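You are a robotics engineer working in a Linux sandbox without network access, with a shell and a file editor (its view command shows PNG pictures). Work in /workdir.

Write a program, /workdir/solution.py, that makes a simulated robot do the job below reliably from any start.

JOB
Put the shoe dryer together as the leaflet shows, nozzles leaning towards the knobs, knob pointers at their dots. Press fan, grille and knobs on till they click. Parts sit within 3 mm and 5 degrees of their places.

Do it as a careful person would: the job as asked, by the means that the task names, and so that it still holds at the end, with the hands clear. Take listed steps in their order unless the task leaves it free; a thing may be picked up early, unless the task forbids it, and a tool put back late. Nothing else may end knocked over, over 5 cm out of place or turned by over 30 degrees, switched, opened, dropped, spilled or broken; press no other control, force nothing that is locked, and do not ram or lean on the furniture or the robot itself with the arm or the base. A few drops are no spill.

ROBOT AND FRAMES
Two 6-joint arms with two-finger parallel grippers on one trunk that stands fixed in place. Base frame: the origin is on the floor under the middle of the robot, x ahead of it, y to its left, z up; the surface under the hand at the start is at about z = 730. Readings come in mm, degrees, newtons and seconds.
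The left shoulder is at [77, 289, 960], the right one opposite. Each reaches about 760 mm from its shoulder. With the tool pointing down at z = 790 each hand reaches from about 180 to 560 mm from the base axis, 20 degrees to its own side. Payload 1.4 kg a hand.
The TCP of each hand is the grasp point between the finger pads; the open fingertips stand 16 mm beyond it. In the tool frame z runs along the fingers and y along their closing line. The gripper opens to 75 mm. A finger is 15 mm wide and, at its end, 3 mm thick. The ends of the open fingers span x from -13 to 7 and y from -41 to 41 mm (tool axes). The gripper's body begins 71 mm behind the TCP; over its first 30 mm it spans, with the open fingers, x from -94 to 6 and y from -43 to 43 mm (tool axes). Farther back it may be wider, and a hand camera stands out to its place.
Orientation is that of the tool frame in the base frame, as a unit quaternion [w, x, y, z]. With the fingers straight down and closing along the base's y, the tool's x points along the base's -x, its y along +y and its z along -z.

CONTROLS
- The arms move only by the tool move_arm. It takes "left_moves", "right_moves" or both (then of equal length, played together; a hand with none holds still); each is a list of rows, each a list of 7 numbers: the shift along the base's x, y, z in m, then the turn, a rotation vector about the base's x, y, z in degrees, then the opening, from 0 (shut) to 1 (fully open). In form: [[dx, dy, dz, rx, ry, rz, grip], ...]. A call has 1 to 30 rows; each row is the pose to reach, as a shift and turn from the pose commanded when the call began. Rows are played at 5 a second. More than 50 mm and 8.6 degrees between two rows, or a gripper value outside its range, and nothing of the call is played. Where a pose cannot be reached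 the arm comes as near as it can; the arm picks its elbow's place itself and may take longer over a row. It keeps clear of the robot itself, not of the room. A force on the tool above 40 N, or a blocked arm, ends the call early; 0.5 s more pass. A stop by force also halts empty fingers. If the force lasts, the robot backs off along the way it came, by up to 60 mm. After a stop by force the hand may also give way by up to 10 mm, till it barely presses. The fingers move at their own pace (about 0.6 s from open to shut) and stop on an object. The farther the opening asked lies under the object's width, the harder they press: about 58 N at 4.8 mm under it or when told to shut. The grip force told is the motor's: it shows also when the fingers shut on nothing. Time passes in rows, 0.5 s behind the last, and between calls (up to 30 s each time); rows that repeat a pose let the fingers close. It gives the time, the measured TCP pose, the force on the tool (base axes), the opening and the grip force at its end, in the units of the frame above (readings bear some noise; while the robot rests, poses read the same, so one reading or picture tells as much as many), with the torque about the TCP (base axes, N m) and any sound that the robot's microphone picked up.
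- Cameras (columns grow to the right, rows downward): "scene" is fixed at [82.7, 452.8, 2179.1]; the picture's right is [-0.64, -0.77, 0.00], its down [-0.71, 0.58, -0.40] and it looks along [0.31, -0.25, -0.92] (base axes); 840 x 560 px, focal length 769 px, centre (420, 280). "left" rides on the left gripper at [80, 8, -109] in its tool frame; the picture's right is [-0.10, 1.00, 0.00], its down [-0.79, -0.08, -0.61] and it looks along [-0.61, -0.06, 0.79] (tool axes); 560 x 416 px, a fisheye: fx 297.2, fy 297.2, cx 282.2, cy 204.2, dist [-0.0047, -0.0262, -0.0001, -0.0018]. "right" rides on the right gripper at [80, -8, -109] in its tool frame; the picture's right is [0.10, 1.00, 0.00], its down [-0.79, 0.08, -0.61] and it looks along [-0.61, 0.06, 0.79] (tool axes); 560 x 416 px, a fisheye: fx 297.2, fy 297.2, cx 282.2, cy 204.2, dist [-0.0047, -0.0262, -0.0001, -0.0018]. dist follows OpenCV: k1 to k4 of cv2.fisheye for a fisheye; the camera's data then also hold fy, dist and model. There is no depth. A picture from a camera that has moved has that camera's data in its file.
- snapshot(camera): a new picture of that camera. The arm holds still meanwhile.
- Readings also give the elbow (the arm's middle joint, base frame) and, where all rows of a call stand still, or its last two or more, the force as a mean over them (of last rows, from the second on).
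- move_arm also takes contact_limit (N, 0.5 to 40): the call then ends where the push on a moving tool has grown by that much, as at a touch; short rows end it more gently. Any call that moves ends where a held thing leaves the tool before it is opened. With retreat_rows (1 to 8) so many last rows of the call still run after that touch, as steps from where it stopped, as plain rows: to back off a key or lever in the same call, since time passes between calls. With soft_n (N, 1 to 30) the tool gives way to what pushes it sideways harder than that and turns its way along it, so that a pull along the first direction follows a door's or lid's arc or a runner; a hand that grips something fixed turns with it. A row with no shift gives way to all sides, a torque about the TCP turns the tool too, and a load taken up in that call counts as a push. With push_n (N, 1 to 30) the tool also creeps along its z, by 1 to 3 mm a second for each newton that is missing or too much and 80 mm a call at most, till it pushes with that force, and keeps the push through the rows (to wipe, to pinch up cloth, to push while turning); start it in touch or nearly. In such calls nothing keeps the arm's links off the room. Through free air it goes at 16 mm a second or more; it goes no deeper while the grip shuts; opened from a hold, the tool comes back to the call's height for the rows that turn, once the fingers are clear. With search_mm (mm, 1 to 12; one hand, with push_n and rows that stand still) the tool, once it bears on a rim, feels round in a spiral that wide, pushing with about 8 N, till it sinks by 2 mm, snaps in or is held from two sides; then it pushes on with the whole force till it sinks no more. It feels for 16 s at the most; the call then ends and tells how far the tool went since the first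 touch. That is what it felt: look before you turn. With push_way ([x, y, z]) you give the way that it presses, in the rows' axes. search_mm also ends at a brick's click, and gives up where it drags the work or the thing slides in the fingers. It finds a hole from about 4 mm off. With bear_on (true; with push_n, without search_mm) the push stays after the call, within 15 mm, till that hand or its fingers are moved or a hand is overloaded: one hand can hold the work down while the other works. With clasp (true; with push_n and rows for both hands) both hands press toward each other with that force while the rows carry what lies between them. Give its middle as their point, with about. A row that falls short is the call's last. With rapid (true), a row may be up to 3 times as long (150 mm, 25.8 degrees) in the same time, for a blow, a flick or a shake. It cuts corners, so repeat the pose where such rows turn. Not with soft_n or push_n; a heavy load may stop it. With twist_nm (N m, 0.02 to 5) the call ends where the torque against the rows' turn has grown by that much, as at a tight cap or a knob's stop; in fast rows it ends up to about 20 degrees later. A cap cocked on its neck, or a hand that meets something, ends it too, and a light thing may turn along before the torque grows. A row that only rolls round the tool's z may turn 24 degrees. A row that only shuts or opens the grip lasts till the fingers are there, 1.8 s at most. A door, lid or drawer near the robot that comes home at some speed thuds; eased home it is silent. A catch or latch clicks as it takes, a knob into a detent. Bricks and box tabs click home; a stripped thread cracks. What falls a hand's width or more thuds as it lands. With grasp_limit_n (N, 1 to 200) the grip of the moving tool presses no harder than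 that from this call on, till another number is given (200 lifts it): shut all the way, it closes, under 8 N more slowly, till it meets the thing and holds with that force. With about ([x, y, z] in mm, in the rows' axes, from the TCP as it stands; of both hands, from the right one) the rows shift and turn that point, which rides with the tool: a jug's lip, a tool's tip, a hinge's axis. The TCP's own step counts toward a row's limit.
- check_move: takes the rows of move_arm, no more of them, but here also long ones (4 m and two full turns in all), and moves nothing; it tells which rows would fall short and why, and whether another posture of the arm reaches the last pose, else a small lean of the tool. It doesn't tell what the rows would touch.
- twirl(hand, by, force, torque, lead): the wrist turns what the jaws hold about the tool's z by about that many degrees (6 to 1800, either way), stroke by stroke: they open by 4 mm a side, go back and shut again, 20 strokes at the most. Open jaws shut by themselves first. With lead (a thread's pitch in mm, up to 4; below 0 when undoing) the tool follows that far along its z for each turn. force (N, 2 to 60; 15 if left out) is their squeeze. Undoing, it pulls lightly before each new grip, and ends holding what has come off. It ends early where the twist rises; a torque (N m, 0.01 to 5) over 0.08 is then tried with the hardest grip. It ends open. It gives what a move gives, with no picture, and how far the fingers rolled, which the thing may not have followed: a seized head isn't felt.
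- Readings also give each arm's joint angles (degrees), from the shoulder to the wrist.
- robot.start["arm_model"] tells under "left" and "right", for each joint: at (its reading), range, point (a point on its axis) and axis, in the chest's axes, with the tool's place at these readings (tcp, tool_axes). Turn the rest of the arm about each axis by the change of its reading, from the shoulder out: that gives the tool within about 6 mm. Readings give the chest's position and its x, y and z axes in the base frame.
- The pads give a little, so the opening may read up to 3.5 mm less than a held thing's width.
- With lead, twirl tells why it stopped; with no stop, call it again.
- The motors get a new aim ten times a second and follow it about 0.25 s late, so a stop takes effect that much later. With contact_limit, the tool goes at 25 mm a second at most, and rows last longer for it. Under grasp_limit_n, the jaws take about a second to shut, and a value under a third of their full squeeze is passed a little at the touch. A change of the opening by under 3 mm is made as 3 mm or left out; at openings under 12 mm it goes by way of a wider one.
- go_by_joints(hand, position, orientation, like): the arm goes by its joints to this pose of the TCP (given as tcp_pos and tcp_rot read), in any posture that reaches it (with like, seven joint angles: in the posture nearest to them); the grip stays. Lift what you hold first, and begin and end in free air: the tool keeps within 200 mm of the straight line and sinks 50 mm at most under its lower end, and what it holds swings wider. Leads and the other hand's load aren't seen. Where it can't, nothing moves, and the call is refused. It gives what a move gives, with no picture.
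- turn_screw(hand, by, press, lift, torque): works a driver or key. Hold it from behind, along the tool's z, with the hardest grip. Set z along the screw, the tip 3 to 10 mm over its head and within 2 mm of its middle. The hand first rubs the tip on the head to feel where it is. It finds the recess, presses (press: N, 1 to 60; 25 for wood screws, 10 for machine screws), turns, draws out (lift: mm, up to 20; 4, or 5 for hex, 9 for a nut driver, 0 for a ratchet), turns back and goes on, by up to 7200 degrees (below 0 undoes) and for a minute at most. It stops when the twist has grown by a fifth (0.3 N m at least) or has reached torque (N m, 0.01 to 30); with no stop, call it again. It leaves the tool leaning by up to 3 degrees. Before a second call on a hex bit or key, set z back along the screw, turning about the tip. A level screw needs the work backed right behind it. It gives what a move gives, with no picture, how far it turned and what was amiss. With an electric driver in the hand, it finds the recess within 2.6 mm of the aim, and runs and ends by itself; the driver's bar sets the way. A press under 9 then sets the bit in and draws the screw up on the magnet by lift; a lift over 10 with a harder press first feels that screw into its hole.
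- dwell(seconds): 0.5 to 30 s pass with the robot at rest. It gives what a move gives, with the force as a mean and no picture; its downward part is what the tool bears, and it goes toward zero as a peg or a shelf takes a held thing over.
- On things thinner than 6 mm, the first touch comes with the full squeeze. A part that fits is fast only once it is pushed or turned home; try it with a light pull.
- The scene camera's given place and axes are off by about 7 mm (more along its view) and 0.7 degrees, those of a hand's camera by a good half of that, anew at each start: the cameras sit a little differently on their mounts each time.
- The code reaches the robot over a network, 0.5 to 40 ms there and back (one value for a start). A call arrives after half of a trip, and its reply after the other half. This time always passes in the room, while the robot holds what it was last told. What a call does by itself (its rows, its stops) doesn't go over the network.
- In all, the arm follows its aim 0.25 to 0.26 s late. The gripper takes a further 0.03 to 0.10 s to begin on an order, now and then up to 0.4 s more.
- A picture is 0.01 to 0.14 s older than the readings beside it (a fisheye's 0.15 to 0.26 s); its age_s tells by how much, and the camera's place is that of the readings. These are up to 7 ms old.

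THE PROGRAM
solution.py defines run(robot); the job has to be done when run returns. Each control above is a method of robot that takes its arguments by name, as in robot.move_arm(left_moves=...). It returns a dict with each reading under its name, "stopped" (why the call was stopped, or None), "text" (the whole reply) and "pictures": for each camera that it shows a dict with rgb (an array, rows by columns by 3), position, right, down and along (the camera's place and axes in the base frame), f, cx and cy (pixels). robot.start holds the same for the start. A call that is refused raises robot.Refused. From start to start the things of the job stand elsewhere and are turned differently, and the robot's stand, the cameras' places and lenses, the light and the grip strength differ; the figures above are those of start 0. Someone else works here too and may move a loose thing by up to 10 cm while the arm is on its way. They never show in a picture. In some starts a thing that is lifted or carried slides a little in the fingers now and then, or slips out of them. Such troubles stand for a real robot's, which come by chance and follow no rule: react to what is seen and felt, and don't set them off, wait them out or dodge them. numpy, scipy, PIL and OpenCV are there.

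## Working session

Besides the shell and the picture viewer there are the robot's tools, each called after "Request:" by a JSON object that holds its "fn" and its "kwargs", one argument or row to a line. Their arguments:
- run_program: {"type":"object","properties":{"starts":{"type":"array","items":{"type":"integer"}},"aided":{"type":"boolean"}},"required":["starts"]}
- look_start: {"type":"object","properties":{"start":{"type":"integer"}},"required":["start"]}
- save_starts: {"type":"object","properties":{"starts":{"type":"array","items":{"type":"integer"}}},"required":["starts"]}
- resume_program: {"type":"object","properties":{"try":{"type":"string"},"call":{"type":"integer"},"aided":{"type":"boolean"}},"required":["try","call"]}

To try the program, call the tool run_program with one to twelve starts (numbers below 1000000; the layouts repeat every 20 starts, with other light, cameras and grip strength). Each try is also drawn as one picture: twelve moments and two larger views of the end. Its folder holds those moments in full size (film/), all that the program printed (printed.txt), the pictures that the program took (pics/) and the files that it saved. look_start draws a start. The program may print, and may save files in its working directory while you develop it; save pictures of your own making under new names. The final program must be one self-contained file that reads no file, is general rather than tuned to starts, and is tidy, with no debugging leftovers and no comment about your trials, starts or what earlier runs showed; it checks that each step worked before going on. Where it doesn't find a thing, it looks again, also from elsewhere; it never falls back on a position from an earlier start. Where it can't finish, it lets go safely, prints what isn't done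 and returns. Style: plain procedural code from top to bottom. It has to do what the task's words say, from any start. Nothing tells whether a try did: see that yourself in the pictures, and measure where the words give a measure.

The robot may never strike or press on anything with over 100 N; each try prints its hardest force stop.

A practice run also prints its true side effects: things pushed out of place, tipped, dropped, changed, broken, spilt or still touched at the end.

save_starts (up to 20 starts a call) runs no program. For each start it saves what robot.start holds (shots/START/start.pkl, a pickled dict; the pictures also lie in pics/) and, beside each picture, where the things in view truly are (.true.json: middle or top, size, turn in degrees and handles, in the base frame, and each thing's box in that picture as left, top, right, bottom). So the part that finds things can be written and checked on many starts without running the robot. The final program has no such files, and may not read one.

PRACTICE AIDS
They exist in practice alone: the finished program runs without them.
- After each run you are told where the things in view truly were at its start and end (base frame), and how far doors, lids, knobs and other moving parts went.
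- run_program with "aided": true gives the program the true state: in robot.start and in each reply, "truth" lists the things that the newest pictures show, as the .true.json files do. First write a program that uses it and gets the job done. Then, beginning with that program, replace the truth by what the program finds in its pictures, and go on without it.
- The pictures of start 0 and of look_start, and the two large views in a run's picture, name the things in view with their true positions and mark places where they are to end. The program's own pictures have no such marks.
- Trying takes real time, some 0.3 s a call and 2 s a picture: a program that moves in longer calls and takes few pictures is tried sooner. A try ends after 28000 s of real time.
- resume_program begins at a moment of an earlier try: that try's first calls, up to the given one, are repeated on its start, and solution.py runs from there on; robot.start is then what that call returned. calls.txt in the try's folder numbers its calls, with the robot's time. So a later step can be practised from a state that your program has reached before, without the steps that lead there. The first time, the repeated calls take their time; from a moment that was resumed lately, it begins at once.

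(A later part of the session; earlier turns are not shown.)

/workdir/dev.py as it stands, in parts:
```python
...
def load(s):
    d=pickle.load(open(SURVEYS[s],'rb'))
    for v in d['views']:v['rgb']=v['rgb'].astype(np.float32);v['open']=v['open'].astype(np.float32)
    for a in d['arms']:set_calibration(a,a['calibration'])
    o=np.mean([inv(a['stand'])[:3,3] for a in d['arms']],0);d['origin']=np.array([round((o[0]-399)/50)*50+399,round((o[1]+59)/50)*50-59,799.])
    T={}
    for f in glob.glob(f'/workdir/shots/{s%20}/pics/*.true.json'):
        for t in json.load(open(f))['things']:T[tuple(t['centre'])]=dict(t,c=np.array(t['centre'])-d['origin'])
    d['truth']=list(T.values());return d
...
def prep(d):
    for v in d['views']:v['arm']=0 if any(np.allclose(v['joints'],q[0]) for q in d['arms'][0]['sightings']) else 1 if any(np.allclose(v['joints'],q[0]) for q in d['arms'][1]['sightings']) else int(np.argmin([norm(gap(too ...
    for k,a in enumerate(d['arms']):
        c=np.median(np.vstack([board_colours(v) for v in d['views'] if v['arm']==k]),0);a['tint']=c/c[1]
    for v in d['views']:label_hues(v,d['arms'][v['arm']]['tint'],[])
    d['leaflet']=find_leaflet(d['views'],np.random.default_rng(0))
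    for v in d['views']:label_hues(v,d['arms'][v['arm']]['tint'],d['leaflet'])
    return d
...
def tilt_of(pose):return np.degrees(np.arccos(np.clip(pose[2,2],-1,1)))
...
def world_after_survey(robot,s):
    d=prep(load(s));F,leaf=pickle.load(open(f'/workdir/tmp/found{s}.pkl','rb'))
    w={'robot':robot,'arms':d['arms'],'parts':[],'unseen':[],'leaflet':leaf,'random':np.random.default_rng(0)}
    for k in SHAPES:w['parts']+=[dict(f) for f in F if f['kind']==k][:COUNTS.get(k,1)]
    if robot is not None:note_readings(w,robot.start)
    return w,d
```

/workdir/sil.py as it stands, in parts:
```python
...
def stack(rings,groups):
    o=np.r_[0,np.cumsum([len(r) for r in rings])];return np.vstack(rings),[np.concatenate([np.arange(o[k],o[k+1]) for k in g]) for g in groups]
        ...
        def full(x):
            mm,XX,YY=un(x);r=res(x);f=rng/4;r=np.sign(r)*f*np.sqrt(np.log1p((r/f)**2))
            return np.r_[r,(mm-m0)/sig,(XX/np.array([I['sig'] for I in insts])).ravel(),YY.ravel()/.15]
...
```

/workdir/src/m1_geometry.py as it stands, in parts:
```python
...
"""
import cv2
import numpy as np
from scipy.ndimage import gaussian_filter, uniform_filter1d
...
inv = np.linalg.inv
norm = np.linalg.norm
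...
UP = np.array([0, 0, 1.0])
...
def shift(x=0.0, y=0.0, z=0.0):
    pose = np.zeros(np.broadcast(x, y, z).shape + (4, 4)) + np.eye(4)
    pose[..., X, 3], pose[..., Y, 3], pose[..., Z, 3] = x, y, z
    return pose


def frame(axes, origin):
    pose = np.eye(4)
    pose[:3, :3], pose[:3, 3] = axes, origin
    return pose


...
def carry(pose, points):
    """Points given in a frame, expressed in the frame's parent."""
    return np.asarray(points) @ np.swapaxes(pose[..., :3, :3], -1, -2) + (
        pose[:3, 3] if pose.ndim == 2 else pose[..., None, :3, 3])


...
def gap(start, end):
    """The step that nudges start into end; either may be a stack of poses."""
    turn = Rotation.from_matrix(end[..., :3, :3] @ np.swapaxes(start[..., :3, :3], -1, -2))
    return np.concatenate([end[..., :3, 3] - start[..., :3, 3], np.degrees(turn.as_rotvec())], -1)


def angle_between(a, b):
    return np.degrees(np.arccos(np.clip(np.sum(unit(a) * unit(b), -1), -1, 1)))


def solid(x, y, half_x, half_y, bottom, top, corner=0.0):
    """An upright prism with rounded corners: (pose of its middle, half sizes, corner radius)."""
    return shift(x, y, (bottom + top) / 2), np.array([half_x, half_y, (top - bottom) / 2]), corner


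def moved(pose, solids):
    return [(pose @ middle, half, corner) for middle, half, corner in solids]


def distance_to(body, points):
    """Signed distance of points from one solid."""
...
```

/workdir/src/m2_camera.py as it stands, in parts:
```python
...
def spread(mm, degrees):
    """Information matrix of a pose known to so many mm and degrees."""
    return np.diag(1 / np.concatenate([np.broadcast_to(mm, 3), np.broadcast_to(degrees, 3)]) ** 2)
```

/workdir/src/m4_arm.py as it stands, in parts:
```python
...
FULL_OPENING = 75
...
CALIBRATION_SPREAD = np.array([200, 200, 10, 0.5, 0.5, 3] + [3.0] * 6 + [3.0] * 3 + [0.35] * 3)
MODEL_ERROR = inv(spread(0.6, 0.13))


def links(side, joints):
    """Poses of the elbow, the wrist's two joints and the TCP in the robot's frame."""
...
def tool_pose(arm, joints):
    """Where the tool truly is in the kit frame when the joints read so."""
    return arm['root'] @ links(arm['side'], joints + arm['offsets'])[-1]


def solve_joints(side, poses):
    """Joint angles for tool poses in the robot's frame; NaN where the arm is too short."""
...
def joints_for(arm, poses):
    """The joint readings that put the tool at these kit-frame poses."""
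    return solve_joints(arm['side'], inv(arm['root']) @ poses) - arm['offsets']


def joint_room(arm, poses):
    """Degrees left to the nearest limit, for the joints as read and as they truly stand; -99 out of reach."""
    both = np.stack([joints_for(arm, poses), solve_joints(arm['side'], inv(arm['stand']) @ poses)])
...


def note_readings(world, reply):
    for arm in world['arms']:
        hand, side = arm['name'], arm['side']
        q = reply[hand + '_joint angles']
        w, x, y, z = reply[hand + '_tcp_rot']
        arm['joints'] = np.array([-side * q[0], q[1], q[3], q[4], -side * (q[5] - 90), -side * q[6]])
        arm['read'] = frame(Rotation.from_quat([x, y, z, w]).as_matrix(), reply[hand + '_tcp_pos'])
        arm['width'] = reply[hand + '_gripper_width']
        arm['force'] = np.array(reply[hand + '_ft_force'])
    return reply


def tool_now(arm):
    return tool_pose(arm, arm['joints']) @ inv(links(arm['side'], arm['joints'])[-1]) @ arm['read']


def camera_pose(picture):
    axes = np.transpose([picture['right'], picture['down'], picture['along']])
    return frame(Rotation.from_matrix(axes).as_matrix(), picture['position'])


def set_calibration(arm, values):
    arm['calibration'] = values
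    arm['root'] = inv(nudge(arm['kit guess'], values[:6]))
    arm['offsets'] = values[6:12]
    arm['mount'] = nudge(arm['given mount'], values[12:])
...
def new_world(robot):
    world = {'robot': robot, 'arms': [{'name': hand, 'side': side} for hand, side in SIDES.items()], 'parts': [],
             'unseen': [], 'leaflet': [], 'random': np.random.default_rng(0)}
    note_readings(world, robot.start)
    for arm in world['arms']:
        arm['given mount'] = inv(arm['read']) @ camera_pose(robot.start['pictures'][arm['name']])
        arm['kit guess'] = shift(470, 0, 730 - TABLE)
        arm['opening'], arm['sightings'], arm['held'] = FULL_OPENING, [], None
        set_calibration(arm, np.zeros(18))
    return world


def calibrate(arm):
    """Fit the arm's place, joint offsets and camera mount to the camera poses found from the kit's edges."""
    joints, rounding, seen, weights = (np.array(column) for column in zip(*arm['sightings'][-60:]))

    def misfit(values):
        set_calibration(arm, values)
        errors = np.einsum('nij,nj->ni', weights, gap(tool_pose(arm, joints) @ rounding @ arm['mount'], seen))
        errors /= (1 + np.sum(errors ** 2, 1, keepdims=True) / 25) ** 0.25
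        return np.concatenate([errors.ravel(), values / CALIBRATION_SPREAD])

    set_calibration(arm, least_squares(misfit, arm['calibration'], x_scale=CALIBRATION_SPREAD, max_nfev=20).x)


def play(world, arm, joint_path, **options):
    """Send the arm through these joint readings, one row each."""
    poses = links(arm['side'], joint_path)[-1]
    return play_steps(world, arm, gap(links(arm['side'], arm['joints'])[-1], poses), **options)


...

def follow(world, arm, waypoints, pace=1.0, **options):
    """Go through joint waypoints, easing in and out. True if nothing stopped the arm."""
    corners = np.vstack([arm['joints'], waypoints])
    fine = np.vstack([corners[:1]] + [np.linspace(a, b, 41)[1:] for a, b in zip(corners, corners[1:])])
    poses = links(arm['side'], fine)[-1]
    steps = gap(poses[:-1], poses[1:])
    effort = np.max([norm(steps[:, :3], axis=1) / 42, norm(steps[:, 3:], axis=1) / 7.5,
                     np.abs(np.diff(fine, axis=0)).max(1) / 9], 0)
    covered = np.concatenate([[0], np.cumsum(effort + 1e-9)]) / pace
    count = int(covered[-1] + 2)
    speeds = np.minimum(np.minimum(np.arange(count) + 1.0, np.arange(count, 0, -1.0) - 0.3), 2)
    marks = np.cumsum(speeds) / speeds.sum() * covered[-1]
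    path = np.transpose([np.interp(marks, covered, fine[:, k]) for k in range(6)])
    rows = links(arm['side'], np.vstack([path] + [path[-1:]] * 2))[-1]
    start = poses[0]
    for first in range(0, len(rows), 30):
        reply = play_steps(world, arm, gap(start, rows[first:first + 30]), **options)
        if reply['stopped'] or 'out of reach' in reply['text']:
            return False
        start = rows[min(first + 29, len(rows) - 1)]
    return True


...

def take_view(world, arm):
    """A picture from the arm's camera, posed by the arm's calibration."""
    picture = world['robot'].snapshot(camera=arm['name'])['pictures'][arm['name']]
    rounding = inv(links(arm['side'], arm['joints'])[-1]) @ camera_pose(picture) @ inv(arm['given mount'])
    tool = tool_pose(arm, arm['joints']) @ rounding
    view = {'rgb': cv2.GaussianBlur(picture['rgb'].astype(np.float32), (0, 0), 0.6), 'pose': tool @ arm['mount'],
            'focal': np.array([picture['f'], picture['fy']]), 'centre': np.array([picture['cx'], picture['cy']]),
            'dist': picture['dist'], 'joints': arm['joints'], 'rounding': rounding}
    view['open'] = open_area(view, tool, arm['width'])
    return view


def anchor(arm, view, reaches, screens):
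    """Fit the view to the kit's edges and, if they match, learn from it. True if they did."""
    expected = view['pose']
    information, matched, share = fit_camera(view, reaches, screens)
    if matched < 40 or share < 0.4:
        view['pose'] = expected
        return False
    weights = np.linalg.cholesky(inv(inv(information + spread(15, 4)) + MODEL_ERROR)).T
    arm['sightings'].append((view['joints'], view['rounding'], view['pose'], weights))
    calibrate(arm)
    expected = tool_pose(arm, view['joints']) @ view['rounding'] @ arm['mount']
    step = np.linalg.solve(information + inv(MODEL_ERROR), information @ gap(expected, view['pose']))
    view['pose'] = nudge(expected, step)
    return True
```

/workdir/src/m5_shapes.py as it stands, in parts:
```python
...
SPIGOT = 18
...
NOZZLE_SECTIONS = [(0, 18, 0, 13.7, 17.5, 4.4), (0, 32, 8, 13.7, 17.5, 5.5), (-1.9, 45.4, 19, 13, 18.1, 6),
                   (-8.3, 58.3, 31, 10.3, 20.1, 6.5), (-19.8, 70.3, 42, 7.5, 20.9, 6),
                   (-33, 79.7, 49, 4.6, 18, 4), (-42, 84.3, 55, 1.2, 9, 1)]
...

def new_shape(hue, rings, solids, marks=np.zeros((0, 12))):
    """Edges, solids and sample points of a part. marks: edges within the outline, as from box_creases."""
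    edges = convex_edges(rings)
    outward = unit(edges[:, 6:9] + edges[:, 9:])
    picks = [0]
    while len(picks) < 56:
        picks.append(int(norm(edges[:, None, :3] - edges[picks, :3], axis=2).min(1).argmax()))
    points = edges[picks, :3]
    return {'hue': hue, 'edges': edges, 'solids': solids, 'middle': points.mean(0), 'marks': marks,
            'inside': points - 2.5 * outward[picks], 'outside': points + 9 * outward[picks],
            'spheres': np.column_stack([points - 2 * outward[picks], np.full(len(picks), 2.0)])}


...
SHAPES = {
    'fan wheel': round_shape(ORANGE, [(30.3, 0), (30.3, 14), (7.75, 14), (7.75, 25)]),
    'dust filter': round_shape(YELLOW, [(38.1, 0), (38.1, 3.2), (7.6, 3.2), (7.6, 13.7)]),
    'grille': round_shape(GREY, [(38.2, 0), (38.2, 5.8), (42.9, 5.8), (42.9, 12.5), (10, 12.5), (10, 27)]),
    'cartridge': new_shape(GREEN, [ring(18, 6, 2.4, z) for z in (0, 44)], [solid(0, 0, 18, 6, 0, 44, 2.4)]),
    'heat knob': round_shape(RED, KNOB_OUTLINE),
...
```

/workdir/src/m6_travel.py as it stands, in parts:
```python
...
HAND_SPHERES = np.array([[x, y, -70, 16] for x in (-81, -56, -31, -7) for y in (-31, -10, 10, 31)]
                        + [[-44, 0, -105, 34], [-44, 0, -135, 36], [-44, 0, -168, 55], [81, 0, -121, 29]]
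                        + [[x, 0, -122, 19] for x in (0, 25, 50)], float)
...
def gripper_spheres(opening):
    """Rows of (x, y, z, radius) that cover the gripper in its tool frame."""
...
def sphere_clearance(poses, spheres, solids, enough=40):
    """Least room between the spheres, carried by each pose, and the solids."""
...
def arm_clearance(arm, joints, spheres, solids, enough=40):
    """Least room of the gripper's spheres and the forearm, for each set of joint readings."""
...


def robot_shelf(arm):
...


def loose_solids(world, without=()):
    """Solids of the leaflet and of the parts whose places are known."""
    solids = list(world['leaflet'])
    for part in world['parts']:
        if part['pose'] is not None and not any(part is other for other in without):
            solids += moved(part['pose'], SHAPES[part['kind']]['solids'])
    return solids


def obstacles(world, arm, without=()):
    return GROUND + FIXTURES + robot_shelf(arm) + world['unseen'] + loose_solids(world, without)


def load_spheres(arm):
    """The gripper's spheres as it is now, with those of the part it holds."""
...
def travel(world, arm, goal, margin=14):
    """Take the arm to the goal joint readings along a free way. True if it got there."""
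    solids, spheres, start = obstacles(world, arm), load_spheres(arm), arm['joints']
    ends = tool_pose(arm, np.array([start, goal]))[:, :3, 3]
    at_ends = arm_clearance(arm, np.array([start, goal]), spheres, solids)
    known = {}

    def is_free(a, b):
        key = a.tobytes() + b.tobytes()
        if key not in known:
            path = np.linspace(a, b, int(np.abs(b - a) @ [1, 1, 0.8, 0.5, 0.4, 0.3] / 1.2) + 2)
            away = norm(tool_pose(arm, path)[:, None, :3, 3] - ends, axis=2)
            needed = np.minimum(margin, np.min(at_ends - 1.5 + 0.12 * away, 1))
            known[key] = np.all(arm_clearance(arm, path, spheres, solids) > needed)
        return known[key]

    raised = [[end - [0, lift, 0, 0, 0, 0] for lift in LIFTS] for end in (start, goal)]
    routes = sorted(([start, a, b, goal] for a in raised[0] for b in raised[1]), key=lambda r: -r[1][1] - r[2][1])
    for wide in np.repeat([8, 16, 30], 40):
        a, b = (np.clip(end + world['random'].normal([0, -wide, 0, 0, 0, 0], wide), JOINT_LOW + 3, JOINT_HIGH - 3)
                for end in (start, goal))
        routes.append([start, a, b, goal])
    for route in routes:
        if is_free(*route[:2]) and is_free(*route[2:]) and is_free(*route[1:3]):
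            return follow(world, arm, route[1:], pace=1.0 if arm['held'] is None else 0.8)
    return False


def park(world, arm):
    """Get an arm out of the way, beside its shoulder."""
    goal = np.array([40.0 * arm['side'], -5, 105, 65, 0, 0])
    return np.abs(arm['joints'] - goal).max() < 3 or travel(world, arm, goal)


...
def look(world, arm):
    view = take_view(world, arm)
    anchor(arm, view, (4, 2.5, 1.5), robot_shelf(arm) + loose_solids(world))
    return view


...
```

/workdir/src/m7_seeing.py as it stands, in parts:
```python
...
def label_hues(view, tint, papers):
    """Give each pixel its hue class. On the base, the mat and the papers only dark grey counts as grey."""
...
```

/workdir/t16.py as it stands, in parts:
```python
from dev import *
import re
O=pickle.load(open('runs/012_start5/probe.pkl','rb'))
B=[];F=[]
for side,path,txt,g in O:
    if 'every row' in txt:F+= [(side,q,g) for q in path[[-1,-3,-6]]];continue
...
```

```bash
cd /workdir && cp -r src tmp/src_backup1 && python3 - <<'EOF'
import re
p='src/m4_arm.py';s=open(p).read()
s=s.replace('''MODEL_ERROR = inv(spread(0.6, 0.13))
''','''MODEL_ERROR = inv(spread(0.6, 0.13))
STIFFNESS = np.radians([80, 80, 80, 10, 10, 10])
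SLACK = np.array([0.2, 0.45, 0.5, 0.4, 0.2, 0.3])
''')
a=s.index('def note_readings');b=s.index('def camera_pose')
s=s[:a]+'''def note_readings(world, reply):
    """Keep the readings; the joint angles are worked out from the tool's pose, which is read more finely."""
    for arm in world['arms']:
        hand, side = arm['name'], arm['side']
        q = reply[hand + '_joint angles']
        w, x, y, z = reply[hand + '_tcp_rot']
        coarse = np.array([-side * q[0], q[1], q[3], q[4], -side * (q[5] - 90), -side * q[6]])
        fine = solve_joints(side, frame(Rotation.from_quat([x, y, z, w]).as_matrix(), reply[hand + '_tcp_pos']))
        arm['joints'] = fine if np.abs(fine - coarse).max() < 2 else coarse
        arm['width'] = reply[hand + '_gripper_width']
        arm['force'] = np.array(reply.get(hand + '_mean force', reply[hand + '_ft_force']))
    return reply


def tool_now(arm):
    """The tool's pose, put right by what the arm's last picture showed."""
    return arm['drift'] @ tool_pose(arm, arm['joints'])


def joints_near(arm, poses):
    """As joints_for, for poses close to where the arm's last picture was taken."""
    return joints_for(arm, inv(arm['drift']) @ poses)


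'''+s[b:]
s=s.replace("arm['opening'], arm['sightings'], arm['held'] = FULL_OPENING, [], None","arm['opening'], arm['sightings'], arm['held'], arm['drift'] = FULL_OPENING, [], None, np.eye(4)")
s=s.replace("joints, rounding, seen, weights =","joints, seen, weights =").replace("tool_pose(arm, joints) @ rounding @ arm['mount'], seen","tool_pose(arm, joints) @ arm['mount'], seen")
a=s.index('def play(');b=s.index('def follow')
s=s[:a]+'''def play(world, arm, joint_path, go_on=False, **options):
    """Send the arm through these joint readings, one row each. True if nothing stopped it.

    The rows count from where the arm stands, which cancels its sag; with go_on, from where it was last sent.
    """
    poses = links(arm['side'], np.vstack([arm['aim'] if go_on else arm['joints'], joint_path]))[-1]
    rows = [[*(step[:3] / 1000), *step[3:], arm['opening'] / FULL_OPENING] for step in gap(poses[0], poses[1:])]
    reply = note_readings(world, world['robot'].move_arm(**{arm['name'] + '_moves': np.round(rows, 6).tolist()}, **options))
    arm['aim'] = arm['joints'] if reply['stopped'] else joint_path[-1]
    world['heard'] += re.findall('click|thud', reply['text'])
    return not reply['stopped'] and 'out of reach' not in reply['text']


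'''+s[b:]
a=s.index("    rows = links(arm['side'], np.vstack([path]");b=s.index('def take_view')
s=s[:a]+'''    path = np.vstack([path, path[-1], path[-1]])
    return all(play(world, arm, path[first:first + 30], first > 0, **options) for first in range(0, len(path), 30))


def settle(world, arm, pose, way=UP, within=0.5):
    """Bring the tool to rest at the pose from the side of way, so that each joint's friction acts alike each time."""
    goal = joints_near(arm, pose)
    back = joints_near(arm, shift(*(6 * way)) @ pose) - goal
    back = np.copysign(np.maximum(np.abs(back), 2.5 * SLACK), back)
    for _ in range(4):
        if not play(world, arm, goal + np.outer([1, 1, 0.5, 0.15, 0], back)):
            return False
        error = gap(tool_now(arm), pose)
        if norm(np.cross(error[:3], way)) < within and abs(error[:3] @ way) < 2 * within and norm(error[3:]) < within:
            break
    return True


def leaning(arm, joints, force, point):
    """How far past these joint readings the arm is to be sent to put a force (N) on a kit-frame point."""
    tool = tool_pose(arm, joints)
    speeds = carry(tool_pose(arm, joints + 0.01 * np.eye(6)) @ inv(tool), [point])[:, 0] - point
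    return speeds @ force / 1000 / np.radians(0.01) / STIFFNESS


def set_opening(world, arm, opening, **options):
    arm['opening'] = float(np.clip(opening, 0, FULL_OPENING))
    arm['aim'] = arm.get('aim', arm['joints'])
    return play(world, arm, [arm['aim']] * 2, True, **options)


'''+s[b:]
a=s.index("    rounding = inv(links");b=s.index("    view['open'] = open_area")
s=s[:a]+'''    joints = solve_joints(arm['side'], camera_pose(picture) @ inv(arm['given mount']))
    joints = joints if np.abs(joints - arm['joints']).max() < 2 else arm['joints']
    tool = tool_pose(arm, joints)
    view = {'rgb': cv2.GaussianBlur(picture['rgb'].astype(np.float32), (0, 0), 0.6), 'pose': tool @ arm['mount'],
            'focal': np.array([picture['f'], picture['fy']]), 'centre': np.array([picture['cx'], picture['cy']]),
            'dist': picture['dist'], 'joints': joints}
'''+s[b:]
s=s.replace("(view['joints'], view['rounding'], view['pose'], weights)","(view['joints'], view['pose'], weights)").replace("tool_pose(arm, view['joints']) @ view['rounding'] @ arm['mount']","tool_pose(arm, view['joints']) @ arm['mount']")
s=s.replace("'unseen': [], 'leaflet': [],","'unseen': [], 'leaflet': [], 'heard': [],")
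s=s.replace("inv(arm['read']) @ camera_pose(robot.start['pictures'][arm['name']])","inv(links(arm['side'], arm['joints'])[-1]) @ camera_pose(robot.start['pictures'][arm['name']])\n        arm['aim'] = arm['joints']")
s=s.replace("    arm['aim'] = arm.get('aim', arm['joints'])\n","")
open(p,'w').write(s)
p='src/m1_geometry.py';s=open(p).read();s=s.replace('import cv2\n','import re\n\nimport cv2\n');open(p,'w').write(s)
p='src/m6_travel.py';s=open(p).read()
s=s.replace('''    anchor(arm, view, (4, 2.5, 1.5), robot_shelf(arm) + loose_solids(world))
    return view''','''    if arm['held'] is not None:
        arm['held']['pose'] = tool_pose(arm, arm['joints']) @ arm['in hand']
    anchor(arm, view, (4, 2.5, 1.5), robot_shelf(arm) + loose_solids(world))
    arm['drift'] = view['pose'] @ inv(tool_pose(arm, view['joints']) @ arm['mount'])
    if 'tint' in arm:
        label_hues(view, arm['tint'], world['leaflet'])
    return view''')
s=s.replace("solids, spheres, start = obstacles(world, arm), load_spheres(arm), arm['joints']","solids, spheres, start = obstacles(world, arm, [arm['held']]), load_spheres(arm), arm['joints']")
open(p,'w').write(s)
p='dev.py';s=open(p).read()
s=s.replace("    for a in d['arms']:set_calibration(a,a['calibration'])\n","""    for a in d['arms']:
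        set_calibration(a,a['calibration']);a['drift']=np.eye(4);a['aim']=a['joints']
        a['sightings']=[q if len(q)==3 else (solve_joints(a['side'],links(a['side'],q[0])[-1]@q[1]),q[2],q[3]) for q in a['sightings']]
""")
s=s.replace("np.allclose(v['joints'],q[0])","np.allclose(v['joints'],q[0],atol=1)")
s=s.replace("'leaflet':leaf,'random'","'leaflet':leaf,'heard':[],'random'")
s=s.replace("    if robot is not None:note_readings(w,robot.start)\n","    if robot is not None:note_readings(w,robot.start)\n    for a in w['arms']:a['aim']=a['joints']\n")
open(p,'w').write(s)
EOF
grep -n "sound\|micro" -r runs/013_start5/printed.txt | head -3; python3 - <<'EOF'
from dev import *
d=load(5)
for a in d['arms']:
    c0=a['calibration'].copy();print(sum(not np.isfinite(q[0]).all() for q in a['sightings']));calibrate(a);print(a['calibration']-c0)
EOF
```

```text
0
[-0.   -0.    0.01 -0.   -0.   -0.    0.   -0.    0.    0.    0.   -0.   -0.01  0.01  0.   -0.   -0.    0.  ]
0
[ 0.01  0.03 -0.09  0.01  0.01  0.   -0.    0.    0.02 -0.02 -0.02  0.01 -0.05 -0.01  0.02  0.    0.   -0.  ]
```

```bash
cd /workdir && python3 - <<'EOF'
p='src/m5_shapes.py';s=open(p).read()
s=s.replace('''def new_shape(hue''','''def skin(rings):
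    """Points about 2 mm apart on the faces between the rings."""
    points = []
    for low, high in zip(rings, rings[1:]):
        for line in np.linspace(low, high, int(norm(high - low, axis=1).max() / 2) + 2):
            loop = np.vstack([line, line[:1]])
            run = np.concatenate([[0], np.cumsum(norm(np.diff(loop, axis=0), axis=1))])
            points += zip(*(np.interp(np.arange(0, run[-1], 2), run, column) for column in loop.T))
    return np.array(points)


def new_shape(hue''')
s=s.replace("'middle': points.mean(0), 'marks': marks,","'middle': points.mean(0), 'marks': marks, 'skin': skin(rings),")
open(p,'w').write(s)
p='src/m6_travel.py';s=open(p).read()
s=s.replace('''def obstacles(world, arm, without=()):
    return GROUND + FIXTURES + robot_shelf(arm) + world['unseen'] + loose_solids(world, without)
''','''def parked_solids(arm):
    _, wrist, _, tool = (arm['root'] @ link for link in links(arm['side'], parking(arm) + arm['offsets']))
    return moved(wrist, [solid(0, 0, 55, 55, -300, 50)]) + moved(tool, [solid(8, 0, 108, 55, -220, 20)])


def obstacles(world, arm, without=()):
    others = [body for other in world['arms'] if other is not arm for body in parked_solids(other)]
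    return GROUND + FIXTURES + robot_shelf(arm) + others + world['unseen'] + loose_solids(world, without)
''')
s=s.replace('''def loose_solids(''','''def parking(arm):
    return np.array([55.0 * arm['side'], -5, 105, 65, 0, 0])


def loose_solids(''')
s=s.replace('''    goal = np.array([40.0 * arm['side'], -5, 105, 65, 0, 0])
    return np.abs(arm['joints'] - goal).max() < 3 or travel(world, arm, goal)''','''    return np.abs(arm['joints'] - parking(arm)).max() < 3 or travel(world, arm, parking(arm))''')
open(p,'w').write(s)
EOF
cat > src/m8_planning.py <<'EOF'
# ---------------------------------------------------------------- ways to hold the parts

BACK_OFF, LIFT = 42, 32
TIP, TIP_HALF = 16, 5.8
PAD = shift(z=8)
ALL_ROUND = range(-180, 180, 5)
WELL_WALLS = [body for turn in range(0, 360, 45)
              for body in moved(shift(WELL_X) @ rot(Z, turn), [solid(WELL_RADIUS + 20, 0, 20, 30, BOARD, 0)])]


def grasps_at(seat, yaws, pitches, depths):
    """Tool poses about a seat on the part: the fingertips go so deep past it; pitch lowers the camera's side."""
    return [seat @ rot(Z, yaw) @ rot(Y, -pitch) @ DOWN @ shift(z=depth - TIP)
            for yaw in yaws for pitch in pitches for depth in depths]


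def post_grasps(floor, top):
    """Grasps all round a post, with the fingertips just above the floor that it stands on."""
    poses = []
    for pitch in range(-45, 56, 5):
        tips = floor + 1 + TIP_HALF * abs(np.sin(np.radians(pitch)))
        depth = (top - tips) / 2 / np.cos(np.radians(pitch))
        poses += grasps_at(shift(z=(top + tips) / 2), range(0, 360, 15), [pitch], [depth])
    return poses


def stem_grasps(seats, depths=(-3, 9)):
    return [pose for seat in seats for pose in grasps_at(seat, range(0, 360, 90), ALL_ROUND, depths)]


def finger_contact(points, grasp):
    """The opening at which the fingers meet the points, the opening to pass them, and how wide they bear (mm)."""
    x, y, z = carry(inv(grasp), points).T
    front, back, inner = (np.interp(-z, -FINGER_Z, sizes) for sizes in (FINGER_FRONT, FINGER_BACK, FINGER_INNER))
    outside = np.max([z - TIP, x - front, back - x], 0)
    halves, centres, spans = [], [], []
    for side in (1, -1):
        reach = np.where(outside < 0, side * y - inner, -99)
        patch = np.column_stack([x, z])[reach > reach.max() - 0.6]
        halves.append(reach.max())
        centres.append(patch.mean(0))
        spans.append(np.sqrt(patch.var(0).sum()))
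    sound = min(halves) > 4 and np.ptp(halves) < 2 and norm(centres[0] - centres[1]) < 6 and centres[0][1] > -8
    return sum(halves), 2 * np.abs(y[outside < 1]).max(initial=0) + 13, min(spans) * sound


def grasp_table(kind, poses, symmetry):
    """Arrays of the sound grasps; those alike but for a turn that leaves the part the same are of one family."""
    shape, poses = SHAPES[kind], np.array(poses)
    turns = rot(Z, np.arange(0, 360, symmetry))[:, None] @ poses
    plain = turns[np.argmax(turns[..., :2, Y] @ [0.97, 0.11] + 0.01 * turns[..., :2, X] @ [0.9, 0.1], 0), np.arange(len(poses))]
    _, first, family = np.unique(np.round(plain.reshape(-1, 16), 2) + 0.0, axis=0, return_index=True, return_inverse=True)
    width, gape, span = np.array([finger_contact(shape['skin'], pose) for pose in poses[first]])[family].T
    keep = (span > 1.5) & (gape < 62) & (sphere_clearance(poses, HAND_SPHERES, shape['solids']) > 4)
    steepness = angle_between(poses[:, :3, Z], -UP)
    return {'poses': poses[keep], 'width': width[keep], 'gape': np.ceil(gape[keep] / 3) * 3, 'family': family[keep],
            'cost': np.maximum(np.log(6.5 / span[keep]), 0), 'slant': steepness[keep] / 90}


def all_grasps():
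    seats = {kind: [shift(z=z) for z in (8, *np.linspace(31, length - 10, count))]
             for kind, length, count in (('long duct', 103, 5), ('short duct', 78, 4))}
    seats['nozzle'] = [shift(z=8), shift(z=29)] + [shift(x, 0, z) @ rot(Y, -lean) for x, z, lean, *_ in NOZZLE_SECTIONS[2:5]]
    knob = grasps_at(shift(z=10), range(0, 360, 15), range(-140, 141, 10), (3.5, 6.5))
    poses = {'fan wheel': (post_grasps(14, 25), 15), 'dust filter': (post_grasps(3.2, 13.7), 15),
             'grille': (post_grasps(12.5, 27), 15), 'heat knob': (knob, 360), 'timer knob': (knob, 360),
             'cartridge': (stem_grasps([shift(z=z) for z in (14, 27, 37)], (0, 3.5, 8)), 180),
             'long duct': (stem_grasps(seats['long duct']), 180), 'short duct': (stem_grasps(seats['short duct']), 180),
             'nozzle': (stem_grasps(seats['nozzle']), 360)}
    return {kind: grasp_table(kind, *entry) for kind, entry in poses.items()}


GRASPS = all_grasps()
SKEWS = [(np.hypot(1.5 * tilt, twist), PAD @ rot(X, tilt) @ rot(Z, twist) @ inv(PAD))
         for tilt in (0, -10, 10, -20, 20) for twist in (0, -14, 14, -28, 28)]


def gape_for(table, skew):
    return np.minimum(table['gape'] + 3 * (skew // 7), FULL_OPENING)


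def grasp_costs(arm, kind, pose, solids, lift=LIFT, skew=SKEWS[0], among=True):
    """For each grasp of a part at this pose: how tight it is for the arm, from 0 up; infinite if it can't be made."""
    table, own = GRASPS[kind], moved(pose, SHAPES[kind]['solids'])
    tools, gapes = pose @ table['poses'] @ skew[1], gape_for(table, skew[0])
    stations = np.stack([tools, tools @ shift(z=-BACK_OFF), shift(z=lift) @ tools, tools @ shift(z=-BACK_OFF / 3)])
    use = np.flatnonzero((tools[:, Z, Z] < 0.3) & among)
    room = joint_room(arm, stations[:3, use]).min(0)
    use, ease = use[room > 2], (np.minimum(room[room > 2], 20) / 20) ** 0.5
    for station in stations[:3]:
        hand = arm_clearance(arm, joints_for(arm, station[use]), HAND_SPHERES, solids, 20)
        use, ease = use[hand > 2], np.minimum(ease, (np.abs(hand) / 20) ** 0.6)[hand > 2]
    if norm(pose[:2, 3] - [WELL_X, 0]) < 10:
        solids = [body for body in solids if body is not BASE] + WELL_WALLS
    for gape in np.unique(gapes[use]):
        fingers, alike = gripper_spheres(gape)[:-len(HAND_SPHERES)], gapes[use] == gape
        for station in stations:
            tips = sphere_clearance(station[use[alike]], fingers, solids + (own if skew[0] else []), 6)
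            ease[alike] = np.minimum(ease[alike], (np.maximum(tips - 0.3, 0) / 5.7) ** 0.35)
            alike &= ease > 0
    costs = np.full(len(tools), np.inf)
    costs[use[ease > 0]] = skew[0] / 25 - np.log(ease[ease > 0])
    return costs


def rough_costs(arm, kind, pose, among):
    """A quick lower bound of grasp_costs, from the arm's reach alone."""
    costs = np.full(len(among), np.inf)
    room = joint_room(arm, pose @ GRASPS[kind]['poses'][among])
    costs[among] = np.where(room > 2, -0.5 * np.log(np.clip(room, 2, 20) / 20), np.inf)
    return costs


# ---------------------------------------------------------------- the places

def place(pose, depth=0, clicks=False, cost=0.0, rest=None):
    """Where a part is put and how far it goes in there; rest is where it lies once it is let go."""
    return {'pose': pose, 'depth': depth, 'clicks': clicks, 'cost': cost, 'rest': pose if rest is None else rest}


def leaflet_steps():
    """The leaflet's steps in their order: a kind of part and its places."""
    rear, front = SOCKETS[:2], SOCKETS[2:]
    return [('fan wheel', [place(shift(WELL_X, 0, -38), 38, True)]),
            ('dust filter', [place(shift(WELL_X, 0, -10), 10)]),
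            ('grille', [place(shift(WELL_X, 0, -5.8), 10, True)]),
            ('cartridge', [place(shift(*at, -24), 24) for at in SLOTS]),
            ('heat knob', [place(shift(*SHAFTS['heat knob'], 0.5), 10, True)]),
            ('timer knob', [place(shift(*SHAFTS['timer knob'], 0.5), 10, True)]),
            ('long duct', [place(shift(*at, -SPIGOT), SPIGOT) for at in SOCKETS]),
            ('short duct', [place(shift(*at, 103 - 2 * SPIGOT), SPIGOT) for at in rear]),
            ('nozzle', [place(shift(*at, 181 - 3 * SPIGOT), SPIGOT) for at in rear]
             + [place(shift(*at, 103 - 2 * SPIGOT), SPIGOT) for at in front])]


def resting_ways(kind):
    """How a part may be set down on the board: its turn as it is let go, its turn at rest, and the cost."""
    upright, flat, on_edge = np.eye(4), rot(X, 90), rot(Y, 90)
    if kind.endswith('duct'):
        return [(upright, upright, 0.3), (flat, flat, 0.1), (on_edge, on_edge, 0)]
    if kind.endswith('knob'):
        turns = [rot(Z, yaw) for yaw in range(0, 360, 90)]
        return ([(upright, upright, 0)] + [(rot(Y, 35) @ turn, turn, 0.4) for turn in turns]
                + [(on_edge @ turn, on_edge @ turn, 0.8) for turn in turns])
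    if kind == 'nozzle':
        return [(upright, upright, 0.7)] + [(turn, turn, 0.2) for turn in (rot(Y, -69), flat, rot(X, -90))]
    return [(upright, upright, 0.2)] + [(flat, flat, 0)] * (kind == 'cartridge')


def set_down(kind, turn):
    """The pose of a part so turned, with its middle over the origin and its lowest point on the board."""
    points = carry(turn, SHAPES[kind]['skin'])
    return shift(*-(points.min(0) + points.max(0))[:2] / 2, BOARD - points[:, Z].min()) @ turn


def spare_places(kind, solids, random):
    """Places on the board and in its holders where a part can be put down to take a new grip."""
    x, y = np.mgrid[-165:100:15, -360:361:15].reshape(2, -1)
    spots = np.column_stack([x, y, 0 * x + BOARD + 10])
    room = np.min([distance_to(body, spots) for body in solids if not any(body is ground for ground in GROUND)], 0)
    room, chosen = np.minimum(room, 75) + random.random(len(room)), []
    while len(chosen) < 10 and room.max() > 28:
        chosen.append(spots[room.argmax()])
        room[norm(spots - chosen[-1], axis=1) < 70] = 0
    yaws = [0] if kind in ('fan wheel', 'dust filter', 'grille') else range(0, 360, 30)
    ways = [(set_down(kind, put), set_down(kind, rest), cost) for put, rest, cost in resting_ways(kind)]
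    places = [place(at @ put, cost=cost, rest=at @ rest) for put, rest, cost in ways for x, y, _ in chosen
              for at in shift(x, y) @ rot(Z, np.array(yaws) + random.uniform(0, 30))]
    if kind.endswith('duct') or kind == 'nozzle':
        places += [place(shift(*at, HOLDER_TOP - SPIGOT) @ rot(Z, yaw), SPIGOT, cost=0.2) for at in HOLDERS for yaw in (0, 180)]
    return places


# ---------------------------------------------------------------- planning the moves

def has_room(kind, spot, solids):
    """Whether a part can be lowered into a spare place without meeting anything."""
    poses = shift(z=np.array([spot['depth'] + 6.0, 40, 60])) @ spot['pose']
    return sphere_clearance(poses, SHAPES[kind]['spheres'], solids).min() > 4


def taking_costs(world, part, skews, solids):
    """For each arm and grasp: the cost of taking the part where it lies, and the skew that gives it."""
    table = GRASPS[part['kind']]
    costs = np.array([[grasp_costs(arm, part['kind'], part['pose'], solids[k], skew=skew) for skew in skews]
                      for k, arm in enumerate(world['arms'])])
    for k, tool in part.get('failed', []):
        away = gap(tool, part['pose'] @ table['poses'])
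        costs[k] += 2.5 * np.exp(-(norm(away[:, :3], axis=1) / 25) ** 2 - (norm(away[:, 3:], axis=1) / 20) ** 2)
    return costs.min(1), costs.argmin(1)


def family_least(table, costs):
    """For each grasp, the least of the costs (last axis) within its family."""
    least = np.full((table['family'].max() + 1,) + costs.shape[:-1], np.inf)
    np.minimum.at(least, table['family'], np.moveaxis(costs, -1, 0))
    return np.moveaxis(least[table['family']], 0, -1)


def cheapest_chain(table, taking, putting, finishing):
    """The cheapest chain of moves from station 0 to the goal, as its cost and (arm, grasp, station, grasp) of each.

    taking and putting hold costs by station, arm and grasp; the goal counts as station 0 of putting.
    """
    onward, layers = np.where(np.arange(len(taking)) == 0, 0, np.inf), []
    putting = np.concatenate([finishing[None], putting[1:]])
    for _ in range(4):
        ends = putting + onward[:, None, None]
        totals = taking + 1 + table['cost'] + family_least(table, ends.min(0))
        layers.append((ends, totals))
        onward = np.concatenate([[0], totals.min((1, 2))[1:]])
    station, chain = 0, []
    for ends, totals in layers[::-1]:
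        arm, grasp = np.unravel_index(totals[station].argmin(), totals.shape[1:])
        kin = np.where(table['family'] == table['family'][grasp], ends[:, arm], np.inf)
        station, partner = np.unravel_index(kin.argmin(), kin.shape)
        chain.append((arm, grasp, station, partner))
        if station == 0:
            break
    return layers[-1][1][0].min(), chain


def plan_moves(world, part, goal, thorough, extra=(), without=()):
    """The cost of getting a part to its goal, and the first move; thorough also tries skewed grasps and new grips.

    extra: solids that will be in the way by the time of the last move.
    """
    kind, arms, table = part['kind'], world['arms'], GRASPS[part['kind']]
    solids = [obstacles(world, arm, [part, *without]) for arm in arms]
    spots = [goal] + (spare_places(kind, solids[0] + list(extra), world['random']) if thorough else [])
    skews = SKEWS if thorough else SKEWS[:1]
    taking, putting = np.full((2, len(spots), len(arms), len(table['poses'])), np.inf, np.float32)
    taking[0], skew_of = taking_costs(world, part, skews, solids)
    finishing = np.array([grasp_costs(arm, kind, goal['pose'], solids[k], goal['depth'] + 20) + table['slant'] ** 2
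                          for k, arm in enumerate(arms)])
    clear = {}
    for n, spot in list(enumerate(spots))[1:]:
        for costs, pose in ((putting, spot['pose']), (taking, spot['rest'])):
            key = np.round(pose[Z], 1).tobytes()
            if key not in clear:
                clear[key] = sphere_clearance(shift(*-pose[:2, 3]) @ pose @ table['poses'], gripper_spheres(45), GROUND) > 0
            same = costs is taking and spot['rest'] is spot['pose']
            costs[n] = putting[n] if same else [rough_costs(arm, kind, pose, clear[key]) for arm in arms]
        putting[n] += spot['cost']
    checked = {0}
    while True:
        cost, chain = cheapest_chain(table, taking, putting, finishing)
        unchecked = {station for _, _, station, _ in chain} - checked
        if not np.isfinite(cost) or len(checked) > 120:
            return np.inf, None
        if not unchecked:
            break
        for n in unchecked:
            checked.add(n)
            for k, arm in enumerate(arms):
                for costs, pose, more in ((putting, spots[n]['pose'], []), (taking, spots[n]['rest'], list(extra))):
                    among = np.isfinite(costs[n, k]) & has_room(kind, spots[n], solids[k])
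                    costs[n, k] = grasp_costs(arm, kind, pose, solids[k] + more, among=among)
            putting[n] += spots[n]['cost']
    k, grasp, station, partner = chain[0]
    turn = table['poses'][partner] @ inv(table['poses'][grasp])
    return cost, {'part': part, 'arm': arms[k], 'grasp': grasp, 'skew': skews[skew_of[k, grasp]], 'last': station == 0,
                  'to': dict(spots[station], pose=spots[station]['pose'] @ turn, rest=spots[station]['rest'] @ turn),
                  'chain': [(k, g, spots[n]) for k, g, n, _ in chain], 'checked': len(checked),  # DBG
                  }
EOF
cat > t25.py <<'EOF'
import time;t=time.time()
from dev import *
print('import',time.time()-t)
for k,T in GRASPS.items():print(k,len(SHAPES[k]['skin']),len(T['poses']),len(np.unique(T['family'])),'w',np.unique(T['width'].round()),'gape',np.unique(T['gape']),'cost',np.percentile(T['cost'],[0,25,50,75,100]))
EOF
OMP_NUM_THREADS=1 python3 t25.py
```

```text
import 2.3520495891571045
fan wheel 1825 24 1 w [15.] gape [30.] cost [0.61 0.61 0.61 0.61 0.61]
dust filter 1766 24 1 w [15.] gape [30.] cost [0.65 0.65 0.65 0.65 0.65]
grille 3476 24 1 w [20.] gape [33.] cost [0.38 0.38 0.38 0.38 0.38]
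heat knob 390 1392 1392 w [24. 25. 26. 27.] gape [39. 42.] cost [0.69 1.   1.08 1.15 1.43]
timer knob 390 1392 1392 w [24. 25. 26. 27.] gape [39. 42.] cost [0.69 1.   1.08 1.15 1.43]
cartridge 1128 2592 1296 w [12. 36.] gape [27. 51.] cost [0.   0.   0.   0.11 0.63]
long duct 3429 2882 1441 w [21. 27. 28. 29. 35. 36.] gape [36. 42. 45. 48. 51.] cost [0.   0.   0.   0.07 1.38]
short duct 2697 2658 1329 w [21. 27. 28. 29. 35. 36.] gape [36. 42. 45. 48. 51.] cost [0.   0.   0.   0.07 1.38]
nozzle 3737 1613 1613 w [17. 18. 19. 20. 21. 22. 23. 27. 28. 29. 30. 34. 35. 36. 37. 38. 39. 40. 41. 42.] gape [33. 36. 39. 42. 45. 48. 51. 54. 57.] cost [0.   0.16 0.43 0.69 1.46]
```

```bash
cd /workdir && sed -i 's/y\[outside < 1\]/y[outside < 0.5]/' src/m8_planning.py && OMP_NUM_THREADS=1 python3 t25.py | head -4 && cat > t22.py <<'EOF'
from dev import *
import itertools
def light_world(s):
    d=load(s);F,leaf=pickle.load(open(f'/workdir/tmp/found{s}.pkl','rb'))
    w={'robot':None,'arms':d['arms'],'parts':[],'unseen':[],'leaflet':leaf,'random':np.random.default_rng(0)}
    for k in SHAPES:w['parts']+=[dict(f) for f in F if f['kind']==k][:COUNTS.get(k,1)]
    for p in w['parts']:
        if p['kind']=='cartridge' and p['pose'][2,2]<-.5:p['pose']=p['pose']@shift(z=44)@rot(Y,180)
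    return w,d
if __name__=='__main__':
  for s in map(int,sys.argv[1:]):
    w,d=light_world(s);t=time.time();txt=f"{s} kit {d['origin'][:2]}"
    for kind,places in leaflet_steps():
        parts=[p for p in w['parts'] if p['kind']==kind];txt+=' |'
        for pl in places:
            if not parts:break
            for th in (False,True):
                R=[plan_moves(w,p,pl,th) for p in parts];i=int(np.argmin([r[0] for r in R]));c,m=R[i]
                if c<3.5:break
            if m is None:txt+=f" [X T{tilt_of(parts[i]['pose']):.0f} {parts[i]['pose'][:2,3].round()}]"
            else:txt+=f" {''.join('lr'[k] for k,_,_ in m['chain'])}{c:.1f}"+(f"s{m['skew'][0]:.0f}" if m['skew'][0] else '')+(f"({m['checked']})" if m['checked']>10 else '')
            parts[i]['pose']=pl['pose'];parts.pop(i)
    print(txt,round(time.time()-t),flush=True)
EOF
(OMP_NUM_THREADS=1 timeout 550 python3 t22.py 0 1 2 3 > tmp/a.txt 2>&1 & OMP_NUM_THREADS=1 timeout 550 python3 t22.py 5 12 16 17 > tmp/b.txt 2>&1; wait); cat tmp/a.txt tmp/b.txt
```

```text
import 2.1911780834198
fan wheel 1825 504 21 w [15.] gape [30.] cost [0.61 0.69 0.7  0.7  0.79]
dust filter 1766 504 21 w [15.] gape [30.] cost [0.65 0.74 0.75 0.83 0.83]
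grille 3476 504 21 w [20.] gape [33.] cost [0.38 0.41 0.44 0.44 0.46]
0 kit [499.  -9.] | r1.8 | r2.0 | l1.6 | l1.5 l1.8 | l1.9 | r1.9 | l1.1 l2.0s15 [X T89 [165. 116.]] lr5.7s33(14) | l1.1 r1.3 | r2.1 r2.5s32 rl2.8(17) rr2.9 38
1 kit [449.  41.] | r1.8 | r2.0 | l1.5 | l1.3 l1.4 | l1.9 | r1.9 | l1.0 l1.2 l1.6 ll2.4(42) | l1.0 l2.0 | r3.1 r2.5s30 rl2.8 rl3.8s15 33
2 kit [399. -59.] | r1.6 | r1.9 | r1.4 | l1.3 l1.5 | r4.7s21 | l3.4s15 | l1.1 l1.4 ll2.2(30) [X T90 [142. 128.]] | l1.0 r1.1 | r1.4 r1.1 r1.1 rr4.8s41(16) 61
3 kit [499.  -9.] | r2.8 | r2.0 | l1.6 | l1.4 l1.9 | l1.9 | [X T91 [-199.  -59.]] | l1.3 lr2.3(16) ll3.2s14(29) lr3.4s14(14) | l1.1 l1.7 | rl2.9 r2.5s30 rl2.8 r2.7s32 86
5 kit [399.  41.] | l2.6 | r1.9 | l1.7 | l1.3 l1.4 | r2.4 | r2.9 | l1.0 l1.1 l1.5 lr2.4(54) | l1.0 l1.2 | r2.6 r2.7 rl3.4s15 rrl4.2(84) 49
12 kit [549. -59.] | r1.8 | r1.9 | r1.6 | l1.7 r1.7 | r2.2 | r1.9 | ll2.3 lr2.4 [X T0 [171.  45.]] | [X T90 [177. 253.]] [X T90 [149. 107.]] | rl3.1 r2.0 rl3.7 rr3.7s15(16) 46
16 kit [449.  41.] | l1.7 | r2.0 | l1.5 | l1.3 l2.3s14 | l2.0 | lr6.3(64) | l1.0 l1.2 l1.1 lr3.5s14(29) | l1.0 l2.4s15 | r2.5 r1.8 rl2.6(19) r2.2 43
17 kit [449.  41.] | r2.8 | r2.0 | l1.4 | l1.4 ll4.5s21(104) | r2.6 | l2.0 | l1.0 l1.2 l2.7 lr2.4(11) | l1.1 l3.1 | r2.5 r1.5 rl2.8 r1.8 29
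```

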